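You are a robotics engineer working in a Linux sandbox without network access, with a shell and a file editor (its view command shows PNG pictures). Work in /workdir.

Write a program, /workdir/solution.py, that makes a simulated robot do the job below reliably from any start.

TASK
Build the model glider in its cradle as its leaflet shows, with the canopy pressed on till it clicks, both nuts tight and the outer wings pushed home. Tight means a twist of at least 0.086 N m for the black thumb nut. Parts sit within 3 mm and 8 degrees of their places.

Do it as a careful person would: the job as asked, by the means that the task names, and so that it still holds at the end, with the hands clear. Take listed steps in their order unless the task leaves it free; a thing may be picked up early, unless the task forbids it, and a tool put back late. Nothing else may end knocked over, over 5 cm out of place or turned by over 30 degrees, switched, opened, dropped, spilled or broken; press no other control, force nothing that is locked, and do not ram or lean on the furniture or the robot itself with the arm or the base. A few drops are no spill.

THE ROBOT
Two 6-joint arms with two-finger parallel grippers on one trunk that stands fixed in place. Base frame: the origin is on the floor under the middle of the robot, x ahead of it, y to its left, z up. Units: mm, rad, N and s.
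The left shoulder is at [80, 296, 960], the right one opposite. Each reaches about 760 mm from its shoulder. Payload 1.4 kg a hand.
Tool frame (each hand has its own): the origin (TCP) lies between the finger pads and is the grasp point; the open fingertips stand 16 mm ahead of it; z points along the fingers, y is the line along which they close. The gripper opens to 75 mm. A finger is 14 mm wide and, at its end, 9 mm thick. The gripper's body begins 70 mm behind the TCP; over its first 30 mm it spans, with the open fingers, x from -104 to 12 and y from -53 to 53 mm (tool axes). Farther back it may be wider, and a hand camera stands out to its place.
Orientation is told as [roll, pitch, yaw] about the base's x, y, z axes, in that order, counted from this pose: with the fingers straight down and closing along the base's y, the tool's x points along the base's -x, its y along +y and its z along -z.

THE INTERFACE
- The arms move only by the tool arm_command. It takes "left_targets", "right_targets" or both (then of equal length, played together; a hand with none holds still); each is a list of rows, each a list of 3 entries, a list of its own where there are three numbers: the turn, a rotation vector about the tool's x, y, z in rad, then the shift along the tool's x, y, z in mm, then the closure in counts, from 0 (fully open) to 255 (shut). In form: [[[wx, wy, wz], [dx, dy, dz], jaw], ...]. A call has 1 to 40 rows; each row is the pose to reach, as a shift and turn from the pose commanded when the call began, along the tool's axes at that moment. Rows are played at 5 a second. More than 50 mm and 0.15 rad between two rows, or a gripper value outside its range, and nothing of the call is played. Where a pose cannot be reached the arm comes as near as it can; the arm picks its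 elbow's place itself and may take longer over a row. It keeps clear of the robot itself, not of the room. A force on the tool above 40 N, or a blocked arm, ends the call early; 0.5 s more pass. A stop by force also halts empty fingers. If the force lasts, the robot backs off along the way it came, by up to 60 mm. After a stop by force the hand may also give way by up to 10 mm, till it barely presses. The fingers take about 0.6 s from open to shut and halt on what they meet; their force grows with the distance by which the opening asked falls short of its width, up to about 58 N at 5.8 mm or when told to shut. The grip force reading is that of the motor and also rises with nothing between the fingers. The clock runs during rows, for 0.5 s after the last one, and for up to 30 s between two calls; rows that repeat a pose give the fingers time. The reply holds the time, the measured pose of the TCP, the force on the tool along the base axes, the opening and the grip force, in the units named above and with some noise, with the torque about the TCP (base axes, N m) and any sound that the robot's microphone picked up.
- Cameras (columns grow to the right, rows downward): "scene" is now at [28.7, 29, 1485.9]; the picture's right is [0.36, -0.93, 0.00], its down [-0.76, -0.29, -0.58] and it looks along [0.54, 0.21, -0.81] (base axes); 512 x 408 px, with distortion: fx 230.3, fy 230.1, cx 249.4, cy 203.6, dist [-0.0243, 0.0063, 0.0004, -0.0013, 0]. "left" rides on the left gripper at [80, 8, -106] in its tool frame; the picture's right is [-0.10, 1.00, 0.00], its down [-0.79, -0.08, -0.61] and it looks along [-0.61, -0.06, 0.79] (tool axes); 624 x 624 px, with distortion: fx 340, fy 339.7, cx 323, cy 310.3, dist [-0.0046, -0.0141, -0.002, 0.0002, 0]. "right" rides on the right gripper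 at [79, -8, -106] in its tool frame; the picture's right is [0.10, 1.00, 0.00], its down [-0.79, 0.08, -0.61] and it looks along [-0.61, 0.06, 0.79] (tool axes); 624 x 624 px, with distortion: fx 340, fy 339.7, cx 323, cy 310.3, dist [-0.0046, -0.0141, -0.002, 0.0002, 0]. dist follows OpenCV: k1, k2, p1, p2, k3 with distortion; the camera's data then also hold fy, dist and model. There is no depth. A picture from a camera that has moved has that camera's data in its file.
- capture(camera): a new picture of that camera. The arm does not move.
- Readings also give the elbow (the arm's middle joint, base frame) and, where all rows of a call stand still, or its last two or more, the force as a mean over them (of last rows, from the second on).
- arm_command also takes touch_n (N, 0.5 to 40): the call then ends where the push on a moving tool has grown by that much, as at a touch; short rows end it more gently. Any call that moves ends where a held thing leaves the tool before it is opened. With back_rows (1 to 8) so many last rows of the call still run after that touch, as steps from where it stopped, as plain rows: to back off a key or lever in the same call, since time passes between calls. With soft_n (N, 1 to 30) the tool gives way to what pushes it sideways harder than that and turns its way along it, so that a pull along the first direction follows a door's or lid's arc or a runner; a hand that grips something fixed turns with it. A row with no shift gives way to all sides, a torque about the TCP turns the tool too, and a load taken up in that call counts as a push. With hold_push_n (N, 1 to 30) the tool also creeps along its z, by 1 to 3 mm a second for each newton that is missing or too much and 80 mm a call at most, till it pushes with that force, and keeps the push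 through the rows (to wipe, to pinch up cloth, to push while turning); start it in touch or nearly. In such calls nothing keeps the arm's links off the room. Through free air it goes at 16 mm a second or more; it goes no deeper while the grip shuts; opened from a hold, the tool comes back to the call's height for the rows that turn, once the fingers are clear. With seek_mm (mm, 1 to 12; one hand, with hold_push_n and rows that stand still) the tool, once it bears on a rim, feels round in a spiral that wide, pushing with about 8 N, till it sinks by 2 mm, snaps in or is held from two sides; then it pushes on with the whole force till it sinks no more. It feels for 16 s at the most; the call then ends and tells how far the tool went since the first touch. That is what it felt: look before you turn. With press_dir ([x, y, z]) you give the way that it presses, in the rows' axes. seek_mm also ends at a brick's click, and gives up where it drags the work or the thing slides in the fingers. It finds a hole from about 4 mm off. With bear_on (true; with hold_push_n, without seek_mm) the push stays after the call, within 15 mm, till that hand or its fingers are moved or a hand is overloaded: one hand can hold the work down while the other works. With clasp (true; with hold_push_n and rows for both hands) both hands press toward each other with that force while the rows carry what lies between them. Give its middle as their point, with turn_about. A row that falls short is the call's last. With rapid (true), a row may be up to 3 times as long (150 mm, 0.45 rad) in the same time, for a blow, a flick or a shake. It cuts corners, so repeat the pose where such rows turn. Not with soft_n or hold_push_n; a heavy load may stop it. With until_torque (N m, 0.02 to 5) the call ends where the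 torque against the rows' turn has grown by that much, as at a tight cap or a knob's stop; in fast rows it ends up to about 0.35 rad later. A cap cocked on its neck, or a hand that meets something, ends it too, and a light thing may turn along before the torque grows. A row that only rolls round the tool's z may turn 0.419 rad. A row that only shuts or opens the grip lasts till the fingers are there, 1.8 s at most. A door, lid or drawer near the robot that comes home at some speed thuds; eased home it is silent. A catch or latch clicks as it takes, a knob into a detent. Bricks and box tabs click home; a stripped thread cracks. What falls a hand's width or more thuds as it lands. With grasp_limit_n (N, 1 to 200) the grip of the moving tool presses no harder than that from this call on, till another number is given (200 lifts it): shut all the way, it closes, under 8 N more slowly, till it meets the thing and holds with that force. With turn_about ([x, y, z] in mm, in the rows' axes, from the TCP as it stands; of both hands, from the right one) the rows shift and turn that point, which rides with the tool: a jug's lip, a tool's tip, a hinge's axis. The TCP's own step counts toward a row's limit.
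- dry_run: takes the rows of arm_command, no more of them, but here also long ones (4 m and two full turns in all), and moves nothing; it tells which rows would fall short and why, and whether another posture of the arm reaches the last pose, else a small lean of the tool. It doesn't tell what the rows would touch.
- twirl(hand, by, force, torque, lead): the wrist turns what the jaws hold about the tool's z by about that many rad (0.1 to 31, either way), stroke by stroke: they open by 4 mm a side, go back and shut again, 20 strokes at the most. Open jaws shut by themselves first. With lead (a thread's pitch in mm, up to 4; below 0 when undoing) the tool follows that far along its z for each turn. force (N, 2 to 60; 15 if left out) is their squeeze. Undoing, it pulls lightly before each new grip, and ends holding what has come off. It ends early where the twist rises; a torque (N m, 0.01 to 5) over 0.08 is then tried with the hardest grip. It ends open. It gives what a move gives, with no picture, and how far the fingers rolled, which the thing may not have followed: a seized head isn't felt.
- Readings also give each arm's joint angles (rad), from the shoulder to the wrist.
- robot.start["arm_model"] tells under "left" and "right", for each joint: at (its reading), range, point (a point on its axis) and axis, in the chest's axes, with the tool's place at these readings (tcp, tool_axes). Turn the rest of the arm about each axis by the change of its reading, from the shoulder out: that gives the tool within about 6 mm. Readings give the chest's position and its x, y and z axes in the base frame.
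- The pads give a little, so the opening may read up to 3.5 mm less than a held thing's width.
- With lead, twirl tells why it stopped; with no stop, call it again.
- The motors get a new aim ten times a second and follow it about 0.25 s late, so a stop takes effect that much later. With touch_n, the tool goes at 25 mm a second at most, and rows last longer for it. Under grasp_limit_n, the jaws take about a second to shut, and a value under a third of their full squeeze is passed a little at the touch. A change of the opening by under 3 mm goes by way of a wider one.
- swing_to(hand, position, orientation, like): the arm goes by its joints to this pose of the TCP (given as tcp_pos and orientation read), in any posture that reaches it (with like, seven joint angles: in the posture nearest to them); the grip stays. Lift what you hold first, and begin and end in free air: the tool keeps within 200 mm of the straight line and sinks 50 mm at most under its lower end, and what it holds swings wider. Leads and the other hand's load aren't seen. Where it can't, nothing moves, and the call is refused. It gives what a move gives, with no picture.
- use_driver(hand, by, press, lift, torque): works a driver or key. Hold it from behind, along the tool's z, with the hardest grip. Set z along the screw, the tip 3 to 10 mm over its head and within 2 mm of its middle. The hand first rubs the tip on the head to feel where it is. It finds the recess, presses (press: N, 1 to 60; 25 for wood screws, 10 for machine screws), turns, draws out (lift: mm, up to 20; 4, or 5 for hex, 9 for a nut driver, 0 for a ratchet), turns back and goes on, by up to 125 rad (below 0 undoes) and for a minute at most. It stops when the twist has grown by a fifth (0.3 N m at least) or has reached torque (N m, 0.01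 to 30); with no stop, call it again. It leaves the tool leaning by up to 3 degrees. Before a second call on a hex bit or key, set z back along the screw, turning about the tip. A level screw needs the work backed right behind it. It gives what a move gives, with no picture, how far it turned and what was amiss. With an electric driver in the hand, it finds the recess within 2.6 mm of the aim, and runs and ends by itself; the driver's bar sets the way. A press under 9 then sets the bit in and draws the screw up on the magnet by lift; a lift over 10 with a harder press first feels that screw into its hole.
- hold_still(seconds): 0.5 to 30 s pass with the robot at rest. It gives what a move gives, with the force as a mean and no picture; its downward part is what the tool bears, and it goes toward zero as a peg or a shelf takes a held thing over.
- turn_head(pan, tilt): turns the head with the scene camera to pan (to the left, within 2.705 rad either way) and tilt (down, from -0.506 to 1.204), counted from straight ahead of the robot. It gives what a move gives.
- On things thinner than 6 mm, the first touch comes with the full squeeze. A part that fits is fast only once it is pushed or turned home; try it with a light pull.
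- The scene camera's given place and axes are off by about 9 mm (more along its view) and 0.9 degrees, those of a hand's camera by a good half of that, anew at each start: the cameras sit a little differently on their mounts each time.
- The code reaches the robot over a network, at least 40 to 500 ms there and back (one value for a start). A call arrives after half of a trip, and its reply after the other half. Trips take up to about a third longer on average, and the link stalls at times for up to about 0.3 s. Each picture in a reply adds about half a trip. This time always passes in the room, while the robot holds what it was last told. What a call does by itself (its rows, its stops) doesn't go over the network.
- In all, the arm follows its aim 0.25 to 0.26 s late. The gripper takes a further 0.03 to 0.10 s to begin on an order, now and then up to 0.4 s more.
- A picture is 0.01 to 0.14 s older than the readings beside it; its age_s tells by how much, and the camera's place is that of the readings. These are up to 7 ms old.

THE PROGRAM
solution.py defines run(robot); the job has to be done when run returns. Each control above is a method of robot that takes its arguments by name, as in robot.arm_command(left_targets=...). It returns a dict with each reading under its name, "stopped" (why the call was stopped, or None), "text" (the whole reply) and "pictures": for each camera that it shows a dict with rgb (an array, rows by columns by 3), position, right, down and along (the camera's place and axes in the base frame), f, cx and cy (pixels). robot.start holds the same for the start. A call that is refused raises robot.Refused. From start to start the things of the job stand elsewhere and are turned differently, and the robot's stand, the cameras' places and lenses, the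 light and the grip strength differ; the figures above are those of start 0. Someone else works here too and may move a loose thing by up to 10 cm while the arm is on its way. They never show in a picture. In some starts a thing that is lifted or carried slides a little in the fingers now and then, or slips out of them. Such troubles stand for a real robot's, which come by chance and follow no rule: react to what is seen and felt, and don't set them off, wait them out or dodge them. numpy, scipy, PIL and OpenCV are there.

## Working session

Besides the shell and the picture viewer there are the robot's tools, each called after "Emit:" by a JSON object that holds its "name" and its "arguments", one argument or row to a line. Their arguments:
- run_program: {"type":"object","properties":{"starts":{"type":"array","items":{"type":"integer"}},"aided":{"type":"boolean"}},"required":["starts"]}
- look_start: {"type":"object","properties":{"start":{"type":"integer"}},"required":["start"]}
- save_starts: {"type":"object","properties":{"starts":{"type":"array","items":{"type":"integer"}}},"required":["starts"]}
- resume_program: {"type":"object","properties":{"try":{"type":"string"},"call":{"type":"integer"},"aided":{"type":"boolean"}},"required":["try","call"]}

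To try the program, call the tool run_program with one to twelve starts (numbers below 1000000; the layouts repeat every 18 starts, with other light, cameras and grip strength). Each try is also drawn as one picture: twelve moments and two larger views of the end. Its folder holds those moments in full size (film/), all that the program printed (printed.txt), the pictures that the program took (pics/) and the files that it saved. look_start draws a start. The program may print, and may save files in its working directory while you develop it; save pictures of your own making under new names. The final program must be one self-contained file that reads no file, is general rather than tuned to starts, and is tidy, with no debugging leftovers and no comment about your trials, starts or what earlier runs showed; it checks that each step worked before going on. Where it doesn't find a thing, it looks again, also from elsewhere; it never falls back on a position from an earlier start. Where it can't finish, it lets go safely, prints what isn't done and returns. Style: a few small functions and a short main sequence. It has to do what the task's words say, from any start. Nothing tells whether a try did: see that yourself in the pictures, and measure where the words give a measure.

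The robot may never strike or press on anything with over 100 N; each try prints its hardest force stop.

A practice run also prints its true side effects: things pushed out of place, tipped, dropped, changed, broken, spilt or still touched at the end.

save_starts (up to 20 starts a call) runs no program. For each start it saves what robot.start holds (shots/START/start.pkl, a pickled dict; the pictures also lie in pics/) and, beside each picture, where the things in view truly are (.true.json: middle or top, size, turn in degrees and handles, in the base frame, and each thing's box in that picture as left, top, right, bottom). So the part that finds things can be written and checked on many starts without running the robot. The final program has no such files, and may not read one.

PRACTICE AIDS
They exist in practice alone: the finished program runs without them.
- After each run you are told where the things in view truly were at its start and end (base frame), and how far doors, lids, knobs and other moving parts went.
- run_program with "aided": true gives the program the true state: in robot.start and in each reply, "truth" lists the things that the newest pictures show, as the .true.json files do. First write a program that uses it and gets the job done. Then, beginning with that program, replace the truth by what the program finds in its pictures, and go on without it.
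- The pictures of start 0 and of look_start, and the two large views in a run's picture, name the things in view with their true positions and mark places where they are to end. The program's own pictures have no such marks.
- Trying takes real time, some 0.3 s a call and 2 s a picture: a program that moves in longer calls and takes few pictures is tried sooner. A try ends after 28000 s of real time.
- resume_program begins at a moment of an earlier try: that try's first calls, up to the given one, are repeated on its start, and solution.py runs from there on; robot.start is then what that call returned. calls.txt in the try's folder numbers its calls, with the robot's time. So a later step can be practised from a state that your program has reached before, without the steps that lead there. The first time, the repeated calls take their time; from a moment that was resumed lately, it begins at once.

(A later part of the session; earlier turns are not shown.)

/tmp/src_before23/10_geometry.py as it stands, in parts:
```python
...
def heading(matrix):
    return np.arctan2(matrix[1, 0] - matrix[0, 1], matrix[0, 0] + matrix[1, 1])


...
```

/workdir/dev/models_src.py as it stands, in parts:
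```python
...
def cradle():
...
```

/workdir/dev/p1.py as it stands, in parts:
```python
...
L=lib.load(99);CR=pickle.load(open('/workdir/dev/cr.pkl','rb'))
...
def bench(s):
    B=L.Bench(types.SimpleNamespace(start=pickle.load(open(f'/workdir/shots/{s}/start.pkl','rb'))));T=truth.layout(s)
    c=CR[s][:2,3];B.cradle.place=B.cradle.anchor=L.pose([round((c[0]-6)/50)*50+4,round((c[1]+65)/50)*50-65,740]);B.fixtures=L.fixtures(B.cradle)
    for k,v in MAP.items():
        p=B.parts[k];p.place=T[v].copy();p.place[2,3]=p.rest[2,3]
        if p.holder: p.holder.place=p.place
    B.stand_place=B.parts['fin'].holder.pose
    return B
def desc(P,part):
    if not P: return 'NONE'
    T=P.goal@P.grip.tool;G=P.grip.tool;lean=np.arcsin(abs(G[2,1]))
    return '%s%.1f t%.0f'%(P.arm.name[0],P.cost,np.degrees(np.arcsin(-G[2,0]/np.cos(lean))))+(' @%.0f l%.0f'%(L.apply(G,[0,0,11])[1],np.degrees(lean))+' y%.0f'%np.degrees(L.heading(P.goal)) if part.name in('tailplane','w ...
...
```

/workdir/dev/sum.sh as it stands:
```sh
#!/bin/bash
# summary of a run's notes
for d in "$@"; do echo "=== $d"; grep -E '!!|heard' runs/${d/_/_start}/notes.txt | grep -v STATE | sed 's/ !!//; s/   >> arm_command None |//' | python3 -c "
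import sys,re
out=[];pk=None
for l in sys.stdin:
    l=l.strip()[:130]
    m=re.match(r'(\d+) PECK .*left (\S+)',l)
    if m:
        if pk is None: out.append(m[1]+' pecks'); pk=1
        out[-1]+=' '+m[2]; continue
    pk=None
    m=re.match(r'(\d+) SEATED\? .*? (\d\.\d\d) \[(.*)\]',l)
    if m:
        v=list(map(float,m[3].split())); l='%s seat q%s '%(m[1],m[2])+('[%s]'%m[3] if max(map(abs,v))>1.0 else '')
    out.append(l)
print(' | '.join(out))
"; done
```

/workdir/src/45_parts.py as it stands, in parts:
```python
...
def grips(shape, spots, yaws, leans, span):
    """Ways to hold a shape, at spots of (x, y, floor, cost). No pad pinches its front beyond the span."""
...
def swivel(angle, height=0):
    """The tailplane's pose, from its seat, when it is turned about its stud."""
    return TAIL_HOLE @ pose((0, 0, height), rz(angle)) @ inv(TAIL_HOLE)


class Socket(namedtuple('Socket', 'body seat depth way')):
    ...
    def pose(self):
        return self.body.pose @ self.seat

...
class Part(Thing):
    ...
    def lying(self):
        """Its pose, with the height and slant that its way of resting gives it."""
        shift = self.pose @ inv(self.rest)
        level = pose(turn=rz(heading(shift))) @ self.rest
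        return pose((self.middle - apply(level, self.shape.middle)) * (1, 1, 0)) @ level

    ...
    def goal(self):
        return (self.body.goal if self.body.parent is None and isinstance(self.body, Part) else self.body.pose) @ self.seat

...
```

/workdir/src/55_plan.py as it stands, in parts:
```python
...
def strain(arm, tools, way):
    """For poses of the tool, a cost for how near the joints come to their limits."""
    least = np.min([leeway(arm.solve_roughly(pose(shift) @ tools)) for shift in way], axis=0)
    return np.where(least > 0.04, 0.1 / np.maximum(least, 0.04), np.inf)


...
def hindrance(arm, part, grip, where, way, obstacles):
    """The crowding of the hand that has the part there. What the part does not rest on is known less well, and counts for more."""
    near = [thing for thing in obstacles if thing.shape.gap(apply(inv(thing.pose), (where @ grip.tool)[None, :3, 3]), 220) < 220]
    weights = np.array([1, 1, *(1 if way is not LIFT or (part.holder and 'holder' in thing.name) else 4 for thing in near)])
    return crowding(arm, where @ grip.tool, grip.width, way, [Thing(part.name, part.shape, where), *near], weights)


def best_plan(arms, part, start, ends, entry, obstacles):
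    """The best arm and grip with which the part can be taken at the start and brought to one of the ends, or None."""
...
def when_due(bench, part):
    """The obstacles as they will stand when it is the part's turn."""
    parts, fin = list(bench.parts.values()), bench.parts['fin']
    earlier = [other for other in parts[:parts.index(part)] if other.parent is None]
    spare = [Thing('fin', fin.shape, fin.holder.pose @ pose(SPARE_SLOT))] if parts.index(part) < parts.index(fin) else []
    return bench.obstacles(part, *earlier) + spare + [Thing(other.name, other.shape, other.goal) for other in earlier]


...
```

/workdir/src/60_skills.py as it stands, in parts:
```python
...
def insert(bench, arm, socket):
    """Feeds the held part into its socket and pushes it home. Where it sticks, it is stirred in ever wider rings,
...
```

```bash
cd /workdir; sed -n '/PLAN tailplane/,$p' runs/023_start39/notes.txt | cut -c1-200 | head -50; cat dev/tr.py; cat dev/fits.py | head -50
```

```text
262 PLAN tailplane right 5.2 [4 -58 13 35 -35 84] askew -0.60 !!
265 FIT tailplane q0.91 at [600.6 -154.9 757.1] [0.0 -0.1 -26.2] moved [1.5 -0.2 -0.9] [0.0 -0.1 -0.2]
267 poise r z786.5 err [-0.6 1.0 -1.0] rot [-0.1 -0.0 0.2] lag [-1.3 -1.1 -4.0] F [-0 -0 0] T [0.02 0.00 0.01] dj [-2 7 3 -4 1 -2] w46.7
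268 FIT tailplane q0.80 at [600.2 -154.5 756.3] [-0.3 0.1 -26.2] moved [-0.4 0.4 -1.7] [-0.3 0.1 -0.0]
270 poise r z769.1 err [-0.1 0.7 -0.1] rot [0.1 -0.1 0.1] lag [-1.6 -0.7 -4.6] F [-3 0 1] T [0.01 -0.01 0.00] dj [-1 8 3 -4 -1 -1] w42.8
271 shut 34.7 r z766.9 err [-1.0 0.3 -2.3] rot [0.1 0.3 0.0] lag [-0.6 -0.3 -2.4] F [-1 0 -0] T [-0.02 0.02 -0.02] dj [-0 3 4 -6 -2 0] w0.4
271 TROUBLE tailplane the fingers missed the tailplane !!
273 FIT tailplane q0.54 at [564.4 1.6 758.0] [0.0 0.1 -17.2] moved [0.0 0.0 0.0] [0.0 0.0 0.0]
281 FIT tailplane q0.56 at [562.6 -4.1 757.9] [-0.0 0.0 -17.4] moved [0.0 0.0 0.0] [0.0 0.0 0.0]
286 FIT tailplane q0.63 at [566.6 15.8 757.4] [0.1 0.2 -17.4] moved [0.0 0.0 0.0] [0.0 0.0 0.0]
287 open r z1035.9  lag [-0.7 1.0 -0.2] F [0 -1 0] T [0.01 0.00 0.01] dj [0 -1 2 3 -1 -1] w10.9
288 lift r z1044.7 err [-0.5 0.2 0.8] rot [-0.0 -0.0 -0.0] lag [0.4 0.1 -0.1] F [-0 2 -2] T [-0.01 -0.01 -0.02] dj [1 4 -4 4 -1 -2] w10.9
289 lift r z1064.7 err [0.5 -0.3 -1.2] rot [-0.0 -0.0 0.0] lag [-0.1 0.4 0.7] F [-0 0 -1] T [-0.03 0.01 0.03] dj [1 7 -10 11 -1 -2] w10.9
290 PLAN tailplane right 6.1 [3 -57 13 31 -31 86] askew -0.85 !!
293 FIT tailplane q0.38 at [572.0 16.7 757.6] [-0.0 -0.0 -17.2] moved [5.4 0.9 -0.4] [-0.0 -0.0 0.2]
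295 FIT tailplane q0.65 at [569.4 15.7 754.7] [0.1 0.4 -17.4] moved [2.8 -0.1 -3.3] [0.2 0.4 0.1]
298 poise r z785.6 err [-0.6 0.1 -0.2] rot [-0.3 -0.1 -0.2] lag [-1.0 -0.8 -5.3] F [2 1 -0] T [-0.01 0.06 -0.02] dj [-3 12 -2 -1 8 3] w47.1
300 poise r z767.8 err [-0.3 0.2 0.1] rot [-0.4 -0.1 -0.2] lag [-1.2 -0.9 -5.3] F [-0 -0 1] T [0.01 -0.01 0.00] dj [-3 10 2 -5 8 3] w42.8
301 shut 35.2 r z767.8 err [-0.5 0.4 0.1] rot [-0.4 -0.1 -0.2] lag [-1.0 -1.1 -5.3] F [0 -0 1] T [-0.02 0.01 -0.01] dj [-3 11 1 -4 9 4] w0.0
301 TROUBLE tailplane the fingers missed the tailplane !!
303 FIT tailplane q0.72 at [574.4 3.2 757.5] [0.0 0.1 -26.3] moved [0.0 0.0 0.0] [0.0 0.0 0.0]
304 open r z954.5  lag [0.8 -2.0 3.6] F [-0 -0 -0] T [-0.01 -0.03 0.05] dj [-4 -1 -12 10 -3 -0] w11.2
305 lift r z962.2 err [-0.3 -0.6 -0.3] rot [-0.0 -0.0 -0.0] lag [0.7 -1.5 0.6] F [-1 0 -1] T [0.03 0.00 -0.01] dj [-3 6 -14 10 -3 -1] w11.2
306 lift r z983.0 err [0.2 -0.2 -1.5] rot [-0.2 0.1 -0.2] lag [-0.1 -1.3 -0.5] F [-5 -1 -3] T [0.01 0.00 0.03] dj [-3 5 -7 7 0 1] w11.2
307 PLAN tailplane right 6.7 [2 -51 11 27 -36 88] askew -0.85 !!
309 FIT tailplane q0.37 at [575.8 8.1 757.3] [-0.1 0.0 -26.0] moved [1.4 5.0 -0.7] [-0.1 0.0 0.3]
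311 FIT tailplane q0.56 at [575.9 15.0 757.2] [0.0 0.1 -26.1] moved [1.5 11.9 -0.8] [0.0 0.1 0.2]
314 poise r z784.8 err [-1.1 -1.3 -1.6] rot [-0.2 0.1 -0.1] lag [-0.6 0.6 -3.7] F [-3 -2 1] T [0.02 0.01 0.00] dj [0 10 -4 -2 3 -0] w48.9
315 poise r z784.5 err [-0.8 -1.0 -1.9] rot [-0.1 0.3 -0.1] lag [-0.2 1.2 -2.5] F [0 -1 2] T [-0.04 0.02 -0.02] dj [2 7 -2 -5 2 0] w48.9
317 poise r z776.0 err [2.2 1.7 7.6] rot [0.4 -0.6 0.0] lag [-3.8 -2.3 -12.5] F [-1 -1 2] T [0.12 0.02 0.01] dj [-0 20 7 -8 -2 1] w44.9
317 TROUBLE tailplane something is in the way of the right hand !!
318 open r z777.3  lag [-8.1 -1.3 -13.8] F [-0 0 3] T [0.03 0.12 0.01] dj [5 19 8 7 -5 3] w55.8
319 lift r z778.0 err [-1.3 -0.9 -7.4] rot [-0.4 0.4 -0.1] lag [-2.5 1.5 4.2] F [2 0 -0] T [0.06 -0.07 0.00] dj [5 -12 4 12 -1 4] w55.8
320 lift r z807.1 err [-1.5 1.0 -0.3] rot [-0.2 0.1 0.2] lag [1.0 1.6 5.0] F [0 -1 -0] T [-0.03 -0.02 0.01] dj [1 -7 -5 4 2 2] w55.8
321 PLAN tailplane right 7.1 [3 -57 13 31 -31 86] askew -0.85 !!
323 FIT tailplane q0.38 at [579.9 11.6 757.6] [0.0 -0.0 -26.3] moved [3.9 -3.4 -0.4] [0.0 -0.0 -0.2]
325 FIT tailplane q0.62 at [576.9 12.8 754.6] [0.1 0.3 -26.0] moved [0.9 -2.3 -3.4] [0.2 0.3 0.0]
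328 poise r z784.9 err [-0.9 1.3 -0.8] rot [-0.3 -0.0 -0.0] lag [-0.8 -2.0 -4.6] F [-4 -1 1] T [-0.02 0.04 0.01] dj [-5 7 5 -6 7 1] w46.5
329 poise r z784.2 err [-0.4 -1.1 -1.4] rot [0.0 0.1 -0.1] lag [-0.7 -0.5 -3.6] F [-1 -1 0] T [-0.02 0.01 0.00] dj [-2 8 -1 -1 4 2] w46.5
331 poise r z767.6 err [-0.2 0.6 0.0] rot [0.1 -0.1 0.1] lag [-1.4 -1.2 -5.1] F [0 -1 1] T [-0.03 0.02 0.02] dj [-1 9 2 -2 -2 0] w43.0
332 shut 35.2 r z766.3 err [-0.8 -0.1 -1.3] rot [0.1 0.2 -0.0] lag [-0.7 -0.5 -3.8] F [-1 -0 -1] T [0.01 -0.01 -0.02] dj [0 7 1 -3 -2 1] w0.1
332 TROUBLE tailplane the fingers missed the tailplane !!
380 STOPPED the tailplane could not be found !!
381 open r z934.6  lag [1.3 0.7 0.3] F [-0 -1 -0] T [-0.01 0.02 -0.01] dj [1 6 -9 4 -5 -1] w11.2
382 lift r z942.4 err [-0.1 0.2 -0.2] rot [-0.2 0.2 0.1] lag [0.6 -0.3 1.1] F [-1 -0 -1] T [0.03 0.02 0.03] dj [0 -2 -1 0 -5 -2] w11.2
383 lift r z964.7 err [-0.6 -0.5 0.1] rot [-0.4 0.3 0.0] lag [1.0 0.0 3.3] F [0 2 0] T [0.04 -0.03 0.01] dj [-1 -10 -0 -3 -4 -1] w11.2
386 END t=655 cpu=94 !!
"""tr.py RUN_START FROM TO name [step]: true centre/yaw/tilt of all things with that name, call by call (only changes)"""
import sys,pickle
D=pickle.load(open('/workdir/runs/'+sys.argv[1].replace('_','_start')+'/log.pkl','rb'));a,b=map(int,sys.argv[2:4]);last=None;out=[]
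for e in D['log']:
    if a<=e['n']<=b:
        c=[t for t in e['rep'].get('truth') or [] if sys.argv[4] in t['name'] and ('holder' in sys.argv[4] or 'holder' not in t['name'])]
        s=' '.join('(%d,%d,%d y%d t%d)'%(*t['centre'],t['yaw'],t['tilt']) for t in c)
        if s and s!=last: out.append('%d%s'%(e['n'],s));last=s
print(' '.join(out))
"""fits.py size RUN:AT[-AT][:name] ... : overlays of the fits made in runs; size<0 shows whole pictures"""
import sys,pickle,glob,cv2,numpy as np
sys.path.insert(0,'/workdir/dev')
from geo import save
import logs
size=int(sys.argv[1]);whole=size<0;size=abs(size);ims=[];C={}
for spec in sys.argv[2:]:
    run,at,name=(spec+':').split(':')[:3];a,b=(at.split('-')*2)[:2]
    run=run.replace('_','_start')
    if run not in C: C[run]=logs.fits(run)
    for f in C[run]:
        if int(a)<=f['at']<=int(b) and name in f['name']:
            im=cv2.imread(f['file'])[...,::-1];uv=f['uv'] if len(f['uv']) else np.array([[0,0],[623,623.]])
            c=(uv.min(0)+uv.max(0))/2;s=size/(np.ptp(uv,axis=0).max()+40)
            if whole: c,s=np.array([312,312]),size/624
            M=np.array([[-s,0,size/2+s*c[0]],[0,-s,size/2+s*c[1]]])
            im=cv2.warpAffine(im,M,(size,size),flags=cv2.INTER_CUBIC if s>1 else cv2.INTER_AREA)
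            for u in np.rint(uv@M[:,:2].T+M[:,2]).astype(int).clip(1,size-1): im[u[1],u[0]]=(255,0,255);im[u[1]-1,u[0]]=(255,255,255)
            cv2.putText(im,'%s %d %s %.2f'%(run.split('start')[1],f['at'],f['name'],f['q']),(3,14),0,.5,(255,255,0));ims.append(im)
save(ims[:20],'/tmp/m1.png',min(len(ims),1600//size))
```

```bash
cd /workdir; cat src/20_models.py | cut -c1-220 | sed 's/~//g'
```

```text
# ---------------------------------------------------------------- models of the parts

UP, SPARE_SLOT = (0, 0, 1), (0, 80, 0)
COLOURS = {  # typical colour, tolerance of its tint, darkest and lightest value
    'mat': ((75, 115, 92), 0.03, 40, 190), 'white': ((240, 238, 232), 0.035, 130, 400), 'black': ((42, 44, 43), 0.05, 0, 75),
    'grey': ((68, 70, 72), 0.025, 45, 150), 'steel': ((160, 155, 155), 0.05, 70, 400), 'hole': ((120, 110, 100), 1.0, 0, 400),
    'blue': ((38, 64, 135), 0.08, 50, 230), 'red': ((226, 55, 48), 0.07, 110, 400), 'green': ((58, 185, 92), 0.05, 110, 300),
    'orange': ((237, 122, 38), 0.045, 150, 400), 'yellow': ((160, 135, 22), 0.06, 60, 400), 'brass': ((110, 96, 22), 0.07, 45, 400),
    'copper': ((130, 62, 20), 0.08, 35, 300), 'wood': ((152, 106, 61), 0.04, 60, 250), 'ply': ((205, 173, 116), 0.03, 120, 400)}


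def mirrored(points):
    points = np.array(points, float)
    return np.vstack([points, points[::-1] * (1, -1, 1)])


def box(x0, x1, y0, y1, z0, z1):
    return np.array(list(product((x0, x1), (y0, y1), (z0, z1))), float)


def slab(outline, z0, z1):
    return mirrored([(x, y, z) for z in (z0, z1) for x, y in outline])


def oblong(x0, x1, half, z):
    return mirrored([(x0, half, z), (x1, half, z)])


def ring(x, z, radius, count=16):
    angles = np.arange(count) * 2 * np.pi / count
    return np.c_[x + radius * np.cos(angles), radius * np.sin(angles), np.full(count, z)]


def upright(x, *profile, count=24):
    """A turned body on a vertical axis, from (height, radius) pairs."""
    return np.vstack([ring(x, z, radius, count) for z, radius in profile])


def lying(z, *profile, count=20):
    """A turned body along x, from (x, radius) pairs."""
    return upright(z, *profile, count=count)[:, ::-1]


def cradle_shape():
    def cheek(x0, x1, y0, y1, z0, z1):
        return np.array([(x, y, z) for x in (x0, x1) for y, z in ((y0, z0), (y1, z0), (y1, z1), (y0 + 4.46, z1), (y0, z1 - 2.26))])
    plate, half, end, top, post, post_half, inner, outer = 8.46, 23.54, 55.14, 29.76, 45.54, 14.40, 18.51, 40.99
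    cheeks = [cheek(x0, x1, inner, half, top, 46.66) for x0, x1 in ((-end, -outer), (outer, end))]
    cheeks.append(cheek(188.05, 200.11, 9.44, post_half, post, 55.70))
    solids = [('ply', slab([(-71.01, 36), (223.84, 36)], 0, plate)), ('wood', box(-end, end, -half, half, plate, top)),
              ('wood', box(182.18, 205.90, -post_half, post_half, plate, post))]
    return Shape(solids + [('wood', c * (1, side, 1)) for c in cheeks for side in (1, -1)], [('hole', oblong(-26.76, 34.45, 3.69, top), UP)])


def fuselage_shape():
    deck, half, seat, seat_half, tail, tail_half = 29.76, 17.82, 45.71, 13.71, 31.57, 9.15
    sections = [(-116.56, 2.92, 23.14, 15), (-110.58, 8.03, 26.55, 8), (-98.81, 12.78, 29.18, 3), (-80.57, 16.35, deck, 0),
                (-59.17, half, deck, 0), (50.91, half, deck, 0), (80.08, 13.51, deck, 8), (107.30, 6.74, deck, 18)]
    hull = mirrored([(x, w, top - drop) for x, w, top, _ in sections for drop in (0, 1)])
    belly = mirrored([point for x, w, top, low in sections for point in
                      ((x, w - 0.3, top - 1), (x, w - 0.3, 0.6 * low + 0.4 * top), (x, 0.7 * w, 0.9 * low + 0.1 * top), (x, 0.4 * w, low))])
    solids = [('white', hull), ('', belly), ('black', lying(23.75, (105, 5), (159, 5))), ('black', box(-30.60, 29.19, -3, 3, -8.09, 0)),
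              ('white', slab([(-3.89, seat_half), (50.53, seat_half), (76.06, 9.75), (89.26, 6.03)], deck, seat)),
              ('white', box(158.80, 232.09, -tail_half, tail_half, 17.77, tail))]
    for x, foot, top, radius in ((19.32, seat, 63.20, 2.4), (43.26, seat, 52.14, 2), (175.06, tail, 45.12, 2.4), (195.02, tail, 37.89, 2)):
        solids.append(('steel', upright(x, (foot, radius), (top, radius), count=12)))
    holes = [ring(-68.60, deck, 7.44, 24), oblong(-55.16, -14.16, 9.50, deck), oblong(65.27, 83.06, 2.87, seat), oblong(207.02, 226.86, 2.90, tail)]
    x0, x1, z0, z1 = -55.58, 44.25, 17.96, 22.00
    stripe = np.array([(x0, half, z0), (x1, half, z0), (x1, half, z1), (x0, half, z1)])
    return Shape(solids, [('hole', hole, UP) for hole in holes] + [('hole', stripe * (1, side, 1), (0, side, 0)) for side in (1, -1)])


def aerofoil(y, front=-28, rear=28, thickness=1.0):
    profile = [(-28, 0), (-28, 4.52), (-25.23, 7.15), (-17.18, 9.60), (-8, 10), (6.29, 8.37), (28, 2.96), (28, 0)]
    return np.array([(front + (x + 28) / 56 * (rear - front), y, z * thickness) for x, z in profile])


def centre_shape():
    end, front, rear, under, over, slope = 44.37, -13.12, -3.19, 3.21, 6.16, 0.12
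    sections = ((end, 0, 0), (65.29, 0, 0), (70.24, 2.47, 0.96))
    tongue = np.array([(x, y, z + slope * (y - end)) for y, dx, dz in sections for x in (front + dx, rear - dx) for z in (under + dz, over - dz)])
    return Shape([('white', mirrored(aerofoil(end))), ('black', tongue), ('black', tongue * (1, -1, 1))],
                 [('hole', ring(-10.13, 9.85, 2.84), UP), ('hole', ring(13.83, 6.05, 2.34), UP)])


def wing_shape(colour, side):
    joint = aerofoil(40.23)
    outer = [joint, aerofoil(110.49, -25.94, 24.84, 0.87), aerofoil(155.09, -20.12, 20.91, 0.66), aerofoil(170, -9.25, 16.84, 0.41)]
    x0, x1, z0, z1 = -13.67, -2.60, 3.43, 6.82
    socket = np.array([(x0, 0, z0), (x1, 0, z0), (x1, 0, z1), (x0, 0, z1)])
    return Shape([('white', np.vstack([aerofoil(0), joint]) * (1, side, 1)), (colour, np.vstack(outer) * (1, side, 1))],
                 [('hole', socket, (0, -side, 0))])


def tailplane_shape():
    top, tip = 5.74, 66.18
    return Shape([('orange', slab([(-21.29, 12.00), (-10.30, 58.09), (-1.22, tip), (21, tip)], 0, top))],
                 [('hole', ring(-7.19, top, 2.93), UP), ('hole', ring(12.84, top, 2.41), UP)])


def pod_shape():
    axis, radius, rear, hub, prop, half, tab = 48.75, 9.15, 12.06, 19.08, 22.10, 4.46, 8.59
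    stations = ((3, 0.5, 2.41), (15.41, 1.09, 4.09), (30.24, 0.8, 2.17))
    blade = np.array([(prop + s * dx, y, s * dz) for y, dx, dz in stations for s in (1, -1)] + [(prop + 1, 13, 0), (prop - 1, 13, 0)])
    return Shape([('grey', lying(axis, (-22.15, 2.20), (-17.07, 7.13), (-9.11, radius), (rear, radius))),
                  ('copper', lying(axis, (rear, 7.5), (hub, 7.5))), ('black', lying(axis, (hub, 3.75), (24.70, 3.58), (29.49, 0.5), count=10)),
                  ('black', blade + (0, 0, axis)), ('black', blade * (1, -1, -1) + (0, 0, axis)),
                  ('grey', box(-10.57, 10.49, -half, half, 12, axis - 7)), ('grey', box(-tab, tab, -2.5, 2.5, 0, 12))])


def fin_shape():
    top = 55.86
    outline = ((-12.14, 0), (4.82, 51.88), (9.84, top), (25.66, top), (29.83, 51.95), (25.81, 0))
    return Shape([('blue', mirrored([(x, 3, z) for x, z in outline])), ('', box(-9.5, 9.5, -2.5, 2.5, -11, 0))])


def canopy_shape():
    sections = ((-46, 5.68, 1.77), (-37.92, 12.07, 10.95), (-23.34, 16.35, 17.62), (0.08, 17.39, 21.23), (24.62, 17.27, 20.98), (46, 16.47, 19.01))
    arch = np.abs([(np.cos(a), np.sin(a)) for a in np.linspace(0, np.pi / 2, 7)]) ** 0.63
    return Shape([('blue', mirrored([(x, half * c, height * s) for x, half, height in sections for c, s in arch]))])


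def battery_shape():
    label = 16.88
    return Shape([('yellow', box(-20, 20, -9, 9, 0, 24))], [('yellow', oblong(-label, label, 6.39, 24), UP)])


def weight_shape():
    return Shape([('brass', upright(0, (0, 5.5), (1.5, 7), (22.5, 7), (24, 5.5)))])


def nut_shape():
    return Shape([('black', upright(0, (0, 7.9), (1, 8.9), (10, 8.9), (11, 7.9)))])


def rack_shape(front, rear, half, rail):
    """A holder's plate and its two rails, under a part that lies on them."""
    return Shape([('', box(front, rear, -half, half, -18, -12))]
                 + [('', box(front + 5, rear - 5, y - 4, y + 4, -12, 0)) for y in (rail, -rail)])


def trestle_shape():
    """The fuselage's holder, under the fuselage."""
    cheeks = [box(x, x + 20, y, y + 8, 0, 16) for x, y in product((-60, 36), (-26, 18))]
    return Shape([('', block) for block in (box(-61, 189, -26, 26, -16, 0), box(165, 189, -15, 15, 0, 16), *cheeks)])


def stand_shape():
    """The fin's holder with its spare slot, under the fin."""
    return Shape([('wood', box(-25, 25, -20, 100, -20, 0))], [('hole', oblong(-10.3, 10.3, 3.3, 0) + SPARE_SLOT, UP)])


def finger_shape(side):
    """A finger in the tool's frame, with the jaws shut."""
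    sections = ((16, -6.6, 5.7, 0.3, 2.7), (2.2, -18.6, 5.8, 0.35, 5.0), (-12.8, -31.9, 5.9, 1.15, 7.7), (-54.4, -68.7, 6.2, 3.5, 25.0))
    corners = np.array([(x, side * y, z) for z, far, near, inner, outer in sections for x in (far, near) for y in (inner, outer)])
    return Shape([('', corners[k:k + 8]) for k in (0, 4, 8)] + [('', box(-97, 6.2, -25 * side, 26 * side, -64, -55))],
                 [('hole', corners[[2, 6, 14, 15, 11, 3]], (1, 0, 0)), ('hole', corners[[0, 4, 12, 14, 6, 2]], (0, -side, 0))])


def hand_shape():
    """The gripper's body, the wrist and the camera on its stalk, in the tool's frame."""
    camera = apply(pose((80, 0, -106), ry(-0.66)), box(-15, 15, -24, 24, -28, 0))
    return Shape([('black', box(-104, 12, -53, 53, -100, -62)), ('', upright(-44, (-200, 70), (-125, 70), (-100, 35), count=8)),
                  ('black', camera), ('', box(0, 85, -20, 20, -140, -112))])
```

```bash
cd /workdir; python3 dev/tr.py 023_39 0 390 tailplane; python3 dev/tr.py 023_36 0 490 tailplane;  python3 dev/tr.py 023_44 0 490 tailplane; python3 dev/tr.py 023_25 0 490 tailplane; python3 dev/tr.py 023_31 0 690 "wing centre"; export OMP_NUM_THREADS=1; python3 dev/fits.py -520 023_39:265-273:tailplane 023_36:455-468:tailplane
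```

```text
1(597,-149,761 y-117 t0) 271(572,20,752 y-108 t0) 300(572,20,754 y-108 t4) 301(580,19,755 y-115 t6) 302(579,16,752 y-117 t0) 332(633,133,754 y-119 t35)
1(607,-18,761 y-93 t0) 357(605,104,752 y165 t0)
1(564,-74,761 y-76 t0) 248(563,-75,762 y-73 t2) 249(561,-74,764 y-73 t2) 250(562,-74,790 y-73 t2) 251(562,-75,791 y-73 t2) 252(562,-74,799 y-73 t2) 253(560,-73,822 y-73 t2) 254(557,-71,790 y-73 t3) 256(564,-74,765 y-73 t2) 257(563,-73,762 y-73 t2) 258(563,-74,764 y-73 t2) 259(565,-75,767 y-73 t2) 260(565,-74,765 y-73 t2) 261(565,-75,764 y-73 t2) 262(564,-74,764 y-73 t2) 263(564,-74,761 y-73 t0) 287(564,-76,762 y-69 t3) 288(571,-110,762 y-70 t1) 289(573,-111,792 y-70 t0) 291(573,-111,800 y-70 t0) 292(571,-110,818 y-70 t0) 293(573,-110,797 y-70 t0) 295(572,-113,764 y-70 t2) 296(572,-112,764 y-70 t2) 297(572,-111,764 y-70 t2) 298(571,-111,764 y-70 t3) 299(574,-111,767 y-70 t3) 300(575,-111,765 y-69 t3) 301(575,-110,765 y-69 t3) 302(575,-111,760 y-69 t15) 323(575,-112,761 y-69 t15) 324(576,-112,762 y-69 t16) 325(575,-111,760 y-70 t15) 327(594,-101,764 y-89 t20) 328(593,-104,760 y-91 t14)
1(575,-65,761 y-86 t0) 284(577,-64,761 y-86 t0) 285(577,-65,768 y-86 t0) 286(576,-65,787 y-86 t0) 288(641,23,851 y-139 t0) 290(640,26,851 y-138 t0) 291(640,25,834 y-138 t1) 292(640,24,826 y-138 t1) 294(640,23,821 y-138 t1) 296(640,24,817 y-138 t1) 298(640,24,813 y-138 t1) 300(642,25,812 y-138 t1) 307(642,25,809 y-137 t14) 315(641,25,809 y-137 t11) 316(641,25,810 y-137 t12) 318(642,26,809 y-121 t11) 320(644,27,810 y-104 t12) 322(644,28,810 y-98 t12) 325(643,28,810 y-99 t12) 326(643,29,809 y-99 t12)
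1(481,-204,763 y-59 t0) 390(482,-203,763 y-59 t0) 435(482,-204,763 y-59 t0) 436(483,-204,763 y-59 t0) 438(485,-205,763 y-60 t0) 439(482,-207,767 y-60 t1) 440(485,-206,793 y-60 t0) 442(484,-141,758 y-83 t15)
```

View /tmp/m1.png

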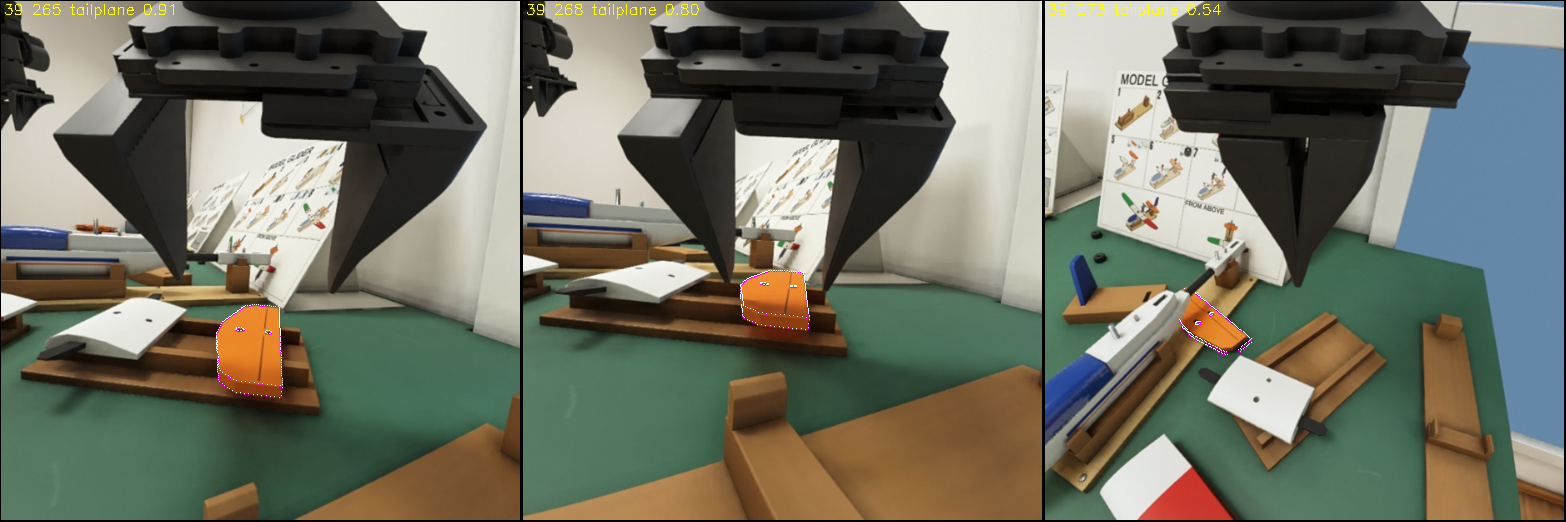

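```bash
cd /workdir; sed -n '/PLAN wing centre/,$p' runs/023_start31/notes.txt | cut -c1-190 | head -24; dev/sum.sh 023_37 | sed 's/PLAN /\n/g' | cut -c1-420 | head -12; cat dev/p1.py; cat dev/truth.py
```

```text
427 PLAN wing centre right 3.7 [0 37 14 12 -12 89]  !!
429 FIT wing centre q0.94 at [491.2 -215.1 757.7] [0.1 -0.1 30.8] moved [2.8 -1.3 -0.3] [0.1 -0.1 -0.3]
431 poise r z788.7 err [-0.6 0.7 -1.0] rot [0.0 0.1 0.0] lag [-1.5 -1.4 -3.5] F [-0 1 -0] T [0.04 -0.01 -0.01] dj [-1 6 5 -4 -1 1] w68.0
432 FIT wing centre q0.87 at [490.7 -214.9 757.3] [-0.0 -0.1 30.8] moved [-0.5 0.2 -0.7] [0.0 -0.1 -0.0]
434 poise r z771.7 err [-2.6 0.1 0.5] rot [-0.0 0.6 0.2] lag [0.6 -0.7 -4.7] F [-1 0 2] T [-0.02 0.03 0.01] dj [-1 9 5 -17 -2 -2] w63.8
435 poise r z771.0 err [-1.6 1.0 -0.2] rot [0.1 0.2 0.0] lag [1.3 -1.8 -4.4] F [1 0 0] T [0.03 0.04 0.02] dj [-3 11 1 -12 -5 0] w63.8
436 poise r z770.7 err [-1.2 0.3 -0.5] rot [0.2 0.2 0.0] lag [1.9 -1.8 -3.9] F [-2 -1 -0] T [-0.04 0.01 -0.04] dj [-2 10 -1 -11 -8 -1] w63.8
437 poise r z771.1 err [0.6 0.7 -0.2] rot [0.2 -0.1 -0.3] lag [0.6 -2.5 -3.9] F [-0 -1 1] T [0.03 0.01 0.02] dj [-2 10 0 -6 -9 4] w63.8
438 shut 56.0 r z770.8 err [0.9 0.5 -0.5] rot [0.1 -0.2 -0.1] lag [0.4 -2.3 -3.6] F [-1 0 1] T [0.00 0.03 -0.03] dj [-3 9 1 -6 -7 2] w54.7
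439 lift r z775.6 err [-1.7 -2.2 -3.1] rot [-0.1 0.7 0.0] lag [2.7 0.1 4.7] F [3 1 -0] T [-0.01 0.05 -0.04] dj [2 -11 -0 -2 -8 -3] w54.7
440 lift r z801.0 err [0.0 0.3 0.2] rot [-0.0 0.1 0.1] lag [1.3 -0.4 4.1] F [0 -0 -1] T [0.03 0.01 0.01] dj [1 -9 -2 3 -8 -4] w54.7
441 FIT wing centre q0.76 at [493.4 -216.2 787.5] [-0.3 -0.5 30.0] moved [0.2 -1.1 0.7] [0.0 -0.4 -0.9]
441 FIT wing centre q0.76 at [493.4 -216.3 787.6] [-0.2 -0.4 30.0] moved [0.3 -1.2 0.7] [0.0 -0.3 -1.0]
441 outlook (-70, -35, 25) -0.51
442   >> arm_command stopped in row 9 (right hand): the held thing left the tool; the commanded pose is now the measured one | stopped in row 9 (right hand): the held thing left the tool; th
442 TROUBLE wing centre the right arm was stopped: stopped in row 9 (right hand): the held thing left the tool; the commanded pose is now the measured one !!
444 FIT wing centre q0.48 at [488.5 -150.7 758.2] [-0.1 -0.0 12.3] moved [0.0 0.0 0.0] [0.0 0.0 0.0]
447 FIT wing centre q0.47 at [489.6 -153.4 758.1] [-0.1 -0.0 -170.8] moved [0.0 0.0 0.0] [0.0 0.0 0.0]
458 FIT wing centre q0.51 at [488.1 -149.3 758.0] [-0.1 -0.0 14.0] moved [0.0 0.0 0.0] [0.0 0.0 0.0]
463 FIT wing centre q0.54 at [487.3 -154.0 758.2] [-0.0 -0.0 -169.7] moved [0.0 0.0 0.0] [0.0 0.0 0.0]
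466 FIT wing centre q0.59 at [487.2 -150.3 758.2] [0.0 -0.1 14.2] moved [0.0 0.0 0.0] [0.0 0.0 0.0]
468 FIT wing centre q0.48 at [488.2 -150.8 758.1] [-0.1 -0.1 14.9] moved [0.0 0.0 0.0] [0.0 0.0 0.0]
471 FIT wing centre q0.66 at [489.5 -157.1 758.0] [-0.1 -0.0 -171.5] moved [0.0 0.0 0.0] [0.0 0.0 0.0]
474 FIT wing centre q0.55 at [486.8 -151.8 757.9] [-0.0 -0.1 14.7] moved [0.0 0.0 0.0] [0.0 0.0 0.0]
=== 023_37
76 STOPOVER canopy left 2.2 [405.8 331.9 740.0 0.0 0.0 1.6] | 101 STOPOVER pod left 1.0 [485.3 211.5 740.0 0.0 0.0 1.6] | 126 STOPOVER fin left 1.3 [604.3 169.0 756.7 0.0 0.0 0.1] | 146 
fuselage right 1.4 [14 0 30 0 -30 0] | 165 pecks 11.0 9.6 9.8 7.5 4.9 2.8 1.6 1.4 0.8 0.6 | 189 seat q0.79  | 189 
battery left 3.5 [-1 0 33 -8 0 179] | 204 TROUBLE battery the battery does not sit in the fingers as it should | 219 
battery right 3.0 [-8 0 32 0 -45 0] | 234 TROUBLE battery the battery does not sit in the fingers as it should | 247 STOPOVER battery left 5.3 [467.3 291.5 740.4 -0.0 -0.0 -1.6] | 252 TROUBLE battery the battery lies elsewhere | 252 TROUBLE battery neither arm can bring the battery to its seat | 252 TROUBLE battery neither arm can bring the battery to its seat | 252 TROUBLE battery neither arm can bring the battery t
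import sys,time,pickle; sys.path.insert(0,'/workdir/dev')
import lib,truth,numpy as np,types
L=lib.load(99);CR=pickle.load(open('/workdir/dev/cr.pkl','rb'))
MAP={'fuselage':'fuselage','battery':'battery','weight':'weight','canopy':'canopy','tailplane':'tailplane','wing centre':'centre','wing nut':'nut','tail nut':'nut2','fin':'fin','pod':'pod','green wing':'green','red wing':'red'}
def bench(s):
    B=L.Bench(types.SimpleNamespace(start=pickle.load(open(f'/workdir/shots/{s}/start.pkl','rb'))));T=truth.layout(s)
    c=CR[s][:2,3];B.cradle.place=B.cradle.anchor=L.pose([round((c[0]-6)/50)*50+4,round((c[1]+65)/50)*50-65,740]);B.fixtures=L.fixtures(B.cradle)
    for k,v in MAP.items():
        p=B.parts[k];p.place=T[v].copy();p.place[2,3]=p.rest[2,3]
        if p.holder: p.holder.place=p.place
    B.stand_place=B.parts['fin'].holder.pose
    return B
def desc(P,part):
    if not P: return 'NONE'
    T=P.goal@P.grip.tool;G=P.grip.tool;lean=np.arcsin(abs(G[2,1]))
    return '%s%.1f t%.0f'%(P.arm.name[0],P.cost,np.degrees(np.arcsin(-G[2,0]/np.cos(lean))))+(' @%.0f l%.0f'%(L.apply(G,[0,0,11])[1],np.degrees(lean))+' y%.0f'%np.degrees(L.heading(P.goal)) if part.name in('tailplane','wing centre') else '')
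if __name__=='__main__':
  for s in eval(sys.argv[1]):
    B=bench(s);o=[];t0=time.time()
    for k,p in B.parts.items():
        P=L.plan_stopover(B,p)
        if P: o.append('*%s>(%d,%d,%d) %s'%(k[:6],*P.goal[:2,3],np.degrees(L.heading(P.goal)),desc(P,p)));p.place=P.goal
    t1=time.time()
    for k,p in B.parts.items():
        P=L.best_plan(B.arms,p,p.pose,p.goal@p.seatings,p.entry,B.obstacles(p))
        if not P or P.cost>3.2 or k in('tailplane','wing centre'): o.append(k[:6]+':'+desc(P,p))
        if k=='tailplane' and P and P.goal[2,3]>p.goal[2,3]+1:
            p.put(P.goal,p.body);a,t=L.plan_twist(B,p);o[-1]+=' tw%s t%.0f y%.0f'%(a.name[0],np.degrees(np.arcsin(-t[2,0])),np.degrees(L.heading(t[:3,:3]@L.DOWN)))
        p.put(p.goal,p.body)
    print(s,'%.0f+%.0fs'%(t1-t0,time.time()-t1),' | '.join(o),flush=True)
def state(run,tag):
    """a bench as a dev run saved it"""
    st=pickle.load(open('/workdir/runs/%s/state_%s.pkl'%(run.replace('_','_start'),tag),'rb'));B=bench(0)
    every={t.name:t for t in [B.cradle,*B.arms,*B.parts.values(),*[p.holder for p in B.parts.values() if p.holder]]}
    for a in B.arms: vars(a).update(st['arms'][a.name])
    for p in B.parts.values(): p.forget()
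    for n,(place,parent) in st['things'].items(): every[n].place=every[n].anchor=place;every[n].parent=every.get(parent)
    B.fixtures=L.fixtures(B.cradle);return B
"""true poses (my part frames) from truth lists"""
import json,numpy as np
from kin import *
from scipy.spatial.transform import Rotation as Rot
NAMES={'white fuselage':('fuselage',(-58.0,0,0),9),'brass nose weight':('weight',(0,0,0),0),'yellow flight battery':('battery',(0,0,0),0),'white wing centre':('centre',(0,0,0),0),'orange tailplane':('tailplane',(0,0,0),0),
'grey motor pod':('pod',(-3.6,0,0),0),'blue fin':('fin',(-8.8,0,0),11),'red outer wing':('red',(0,85,0),0),'green outer wing':('green',(0,-85,0),0),'blue canopy':('canopy',(0,0,0),0),'black thumb nut':('nut',(0,0,0),0)}
def convert(things):
    out={}
    for t in things:
        a=rz(np.radians(t['yaw']+90));c=t['centre']
        if t['name'] in NAMES:
            n,off,dz=NAMES[t['name']]
            if n in out: n+='2'
            out[n]=pose([c[0],c[1],t['foot_top_z'][0]+dz],a)@pose(off)
        else: out[t['name']]=pose([c[0],c[1],t['foot_top_z'][0]],a)
    return out
def things(s): return json.load(open(f'/workdir/shots/{s}/pics/000_scene.true.json'))['things']
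def layout(s): return convert(things(s))
```

```bash
cd /workdir; export OMP_NUM_THREADS=1; cat > /tmp/t1.py <<'E'
import sys; sys.path.insert(0,'/workdir/dev')
from p1 import *
for s in eval(sys.argv[1]):
    B=bench(s);p=B.parts['tailplane'];ob=L.when_due(B,p)
    o=[]
    for span in (0,12,20):
        p.grips=L.grips(p.shape,[(21,sd*span,f,(f+3)/3) for sd in (1,-1) for f in (-3,0.9)],L.ALONG,(0,),np.inf)
        tools=np.array([g.tool for g in p.grips])
        pick=[]
        for arm in B.arms:
            c=L.strain(arm,p.lying@tools,L.LIFT)+[g.cost for g in p.grips]
            best=min([(c[k]+L.hindrance(arm,p,p.grips[k],p.lying,L.LIFT,ob),k) for k in np.argsort(c)[:14] if c[k]<9] or [(99,0)])
            pick.append('%.1f'%best[0] if best[0]<50 else '-')
        p.seatings=np.array([L.pose(),*(L.swivel(a*sd,L.PIN) for a in (0.35,0.6,0.85,1.1,1.35) for sd in (1,-1))])
        P=L.best_plan(B.arms,p,p.lying,p.goal@p.seatings,p.entry,ob)
        o.append('%d: pick %s %s'%(span,'/'.join(pick),desc(P,p)))
    print(s,'cr',B.cradle.pose[:2,3].round(),'at',p.pose[:2,3].round(),'%.0f'%np.degrees(L.heading(p.pose)),' | '.join(o),flush=True)
E
python3 /tmp/t1.py "range(0,9)" > /tmp/a.txt & python3 /tmp/t1.py "range(9,18)" > /tmp/b.txt; wait; cat /tmp/a.txt /tmp/b.txt
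```

```text
0 cr [454. 135.] at [607. -18.] -3 0: pick -/- NONE | 12: pick -/- NONE | 20: pick -/- NONE
1 cr [454.  85.] at [583. -94.] -9 0: pick -/1.1 NONE | 12: pick -/1.2 r5.4 t50 @-12 l0 y-49 | 20: pick -/2.4 r6.0 t50 @-20 l0 y-49
2 cr [454. -65.] at [ 571. -220.] 3 0: pick -/0.8 r4.7 t40 @0 l0 y-63 | 12: pick -/0.9 r4.9 t40 @12 l0 y-63 | 20: pick -/2.4 r6.0 t35 @-20 l0 y-63
3 cr [454.  35.] at [ 597. -149.] -27 0: pick -/0.9 r5.1 t45 @0 l0 y-63 | 12: pick -/1.0 r5.2 t45 @-12 l0 y-49 | 20: pick -/2.2 r6.2 t45 @-20 l0 y-49
4 cr [404.  35.] at [ 537. -130.] -9 0: pick -/0.7 r4.2 t45 @0 l0 y-20 | 12: pick -/0.7 r4.2 t40 @-12 l0 y-34 | 20: pick -/2.1 r5.0 t45 @-20 l0 y-20
5 cr [404.  85.] at [527. -45.] 34 0: pick 2.6/- l6.0 t25 @0 l0 y63 | 12: pick -/- l7.8 t25 @12 l0 y49 | 20: pick 2.8/- l6.3 t20 @20 l0 y63
6 cr [404. 135.] at [553. -33.] -21 0: pick -/0.9 NONE | 12: pick -/1.0 NONE | 20: pick -/2.1 r6.3 t45 @-20 l0 y-49
7 cr [454.  35.] at [575. -64.] 4 0: pick -/1.6 r4.8 t55 @0 l0 y-34 | 12: pick -/1.9 r4.9 t55 @12 l0 y-49 | 20: pick -/2.6 r6.0 t50 @-20 l0 y-34
8 cr [454.  35.] at [564. -73.] 14 0: pick -/- NONE | 12: pick 2.5/- l6.7 t40 @12 l0 y49 | 20: pick 2.7/- l6.7 t40 @20 l0 y34
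9 cr [404. -15.] at [ 541. -173.] -33 0: pick -/0.6 r4.0 t40 @0 l0 y-20 | 12: pick -/0.7 r4.0 t40 @-12 l0 y-20 | 20: pick -/2.1 r5.0 t40 @-20 l0 y-20
10 cr [404. 135.] at [516.  25.] 17 0: pick 1.0/2.8 l4.8 t20 @0 l0 y77 | 12: pick 0.8/2.0 l4.1 t20 @12 l0 y49 | 20: pick 2.1/2.5 l4.8 t30 @20 l0 y20
11 cr [404. -15.] at [ 532. -162.] -25 0: pick -/0.6 r4.0 t40 @0 l0 y-20 | 12: pick -/0.7 r4.0 t40 @-12 l0 y-20 | 20: pick -/2.1 r4.9 t40 @-20 l0 y-20
12 cr [454. -65.] at [ 577. -184.] -12 0: pick -/0.9 r4.3 t40 @0 l0 y-63 | 12: pick -/0.9 r4.4 t40 @-12 l0 y-34 | 20: pick -/2.2 r5.3 t40 @-20 l0 y-34
13 cr [404. -15.] at [ 556. -159.] 31 0: pick -/0.7 NONE | 12: pick -/0.8 NONE | 20: pick -/2.2 NONE
14 cr [354. -65.] at [ 464. -216.] -15 0: pick -/0.5 r3.5 t30 @0 l0 y0 | 12: pick -/0.6 r3.3 t30 @-12 l0 y0 | 20: pick -/- r3.1 t35 @20 l0 y0
15 cr [354. -15.] at [ 511. -175.] 3 0: pick -/0.6 r3.7 t40 @0 l0 y0 | 12: pick -/0.6 r3.5 t35 @-12 l0 y0 | 20: pick -/2.1 r3.3 t40 @-20 l0 y0
16 cr [354. -15.] at [ 475. -209.] -35 0: pick -/0.5 r3.6 t40 @0 l0 y0 | 12: pick -/0.6 r3.4 t40 @-12 l0 y0 | 20: pick -/2.1 r3.2 t40 @-20 l0 y0
17 cr [454. -65.] at [ 566. -187.] 11 0: pick -/0.9 NONE | 12: pick -/0.9 NONE | 20: pick -/- NONE
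```

```bash
cd /workdir; export OMP_NUM_THREADS=1; sed -n '/PLAN tailplane/,$p' runs/023_start44/notes.txt | cut -c1-170 | head -18; python3 dev/fits.py -400 023_44:240-252:tailplane 023_44:285-290:tailplane 023_25:283-292:tailplane
```

```text
234 PLAN tailplane left 6.8 [-0 22 16 -35 -35 -84] askew 0.85 !!
236 FIT tailplane q0.97 at [583.0 -83.4 758.1] [-0.1 -0.0 14.2] moved [4.9 -1.0 0.1] [-0.1 -0.0 -0.0]
238 poise l z792.7 err [-1.5 -1.1 0.3] rot [0.4 0.2 0.2] lag [0.4 1.6 -5.8] F [4 -3 -0] T [0.02 0.06 -0.01] dj [4 4 16 -18 -7 -5] w54.4
239 poise l z788.4 err [-0.8 0.3 -4.0] rot [0.0 0.0 0.3] lag [0.7 1.0 -1.6] F [-6 2 1] T [0.03 0.00 0.04] dj [4 14 -22 14 -9 -8] w54.4
240 FIT tailplane q0.00 at [583.0 -83.4 758.0] [0.0 0.0 14.2] moved [0.0 0.0 0.0] [0.0 0.0 0.0]
242 FIT tailplane q0.96 at [579.4 -80.0 757.2] [-0.1 0.2 14.2] moved [-3.5 3.4 -0.8] [-0.1 0.2 0.0]
244 poise l z780.4 err [-5.2 2.4 -11.2] rot [0.7 1.0 0.3] lag [4.0 -1.8 5.2] F [-3 1 0] T [0.00 0.01 0.03] dj [2 10 -37 15 -5 -5] w54.4
245 poise l z792.5 err [-0.3 -0.5 0.9] rot [0.1 0.1 0.3] lag [0.3 0.7 -2.4] F [1 -0 1] T [0.04 0.04 0.00] dj [3 10 -12 6 -8 -10] w54.4
247 poise l z772.3 err [-0.4 -0.2 -1.3] rot [0.3 -0.0 0.2] lag [-0.9 0.9 -4.5] F [-1 1 -0] T [0.00 -0.01 0.00] dj [2 8 2 -3 -7 -2] w50.8
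248 shut 42.3 l z772.4 err [-0.3 -0.3 -1.2] rot [0.3 -0.0 0.2] lag [-1.0 1.0 -4.6] F [-1 0 1] T [0.01 -0.04 0.03] dj [2 7 4 -5 -7 -2] w40.2
249 lift l z775.6 err [-1.9 0.8 -4.8] rot [0.1 0.4 -0.0] lag [1.7 -0.3 5.7] F [4 -2 -1] T [0.02 0.05 0.02] dj [2 -1 -19 16 -5 -3] w40.2
250 lift l z801.7 err [-0.0 0.8 -0.7] rot [-0.0 0.1 -0.1] lag [1.5 -0.9 6.4] F [5 -2 -1] T [0.04 0.02 0.02] dj [0 -8 -5 4 -0 0] w40.2
251 FIT tailplane q0.00 at [579.0 -79.4 788.3] [-0.3 0.2 14.2] moved [0.0 0.0 0.0] [0.0 0.0 0.0]
251 FIT tailplane q0.00 at [579.0 -79.4 788.3] [-0.3 0.2 14.2] moved [0.0 0.0 0.0] [0.0 0.0 0.0]
251 TROUBLE tailplane the tailplane does not sit in the fingers as it should !!
252 lift l z810.2 err [-0.8 -1.1 -1.2] rot [0.2 0.1 -0.2] lag [1.9 0.6 4.9] F [2 -0 1] T [0.02 0.00 0.02] dj [3 -11 5 -4 -1 -1] w40.2
253 lift l z834.1 err [-0.1 0.8 0.7] rot [0.3 0.1 -0.0] lag [1.8 -0.1 5.9] F [1 -0 -1] T [-0.01 -0.04 0.09] dj [2 -17 16 -13 -4 2] w40.2
255 FIT tailplane q0.00 at [577.3 -80.2 794.7] [-0.5 -0.0 14.1] moved [-0.0 0.0 -0.1] [0.0 0.0 0.0]
```

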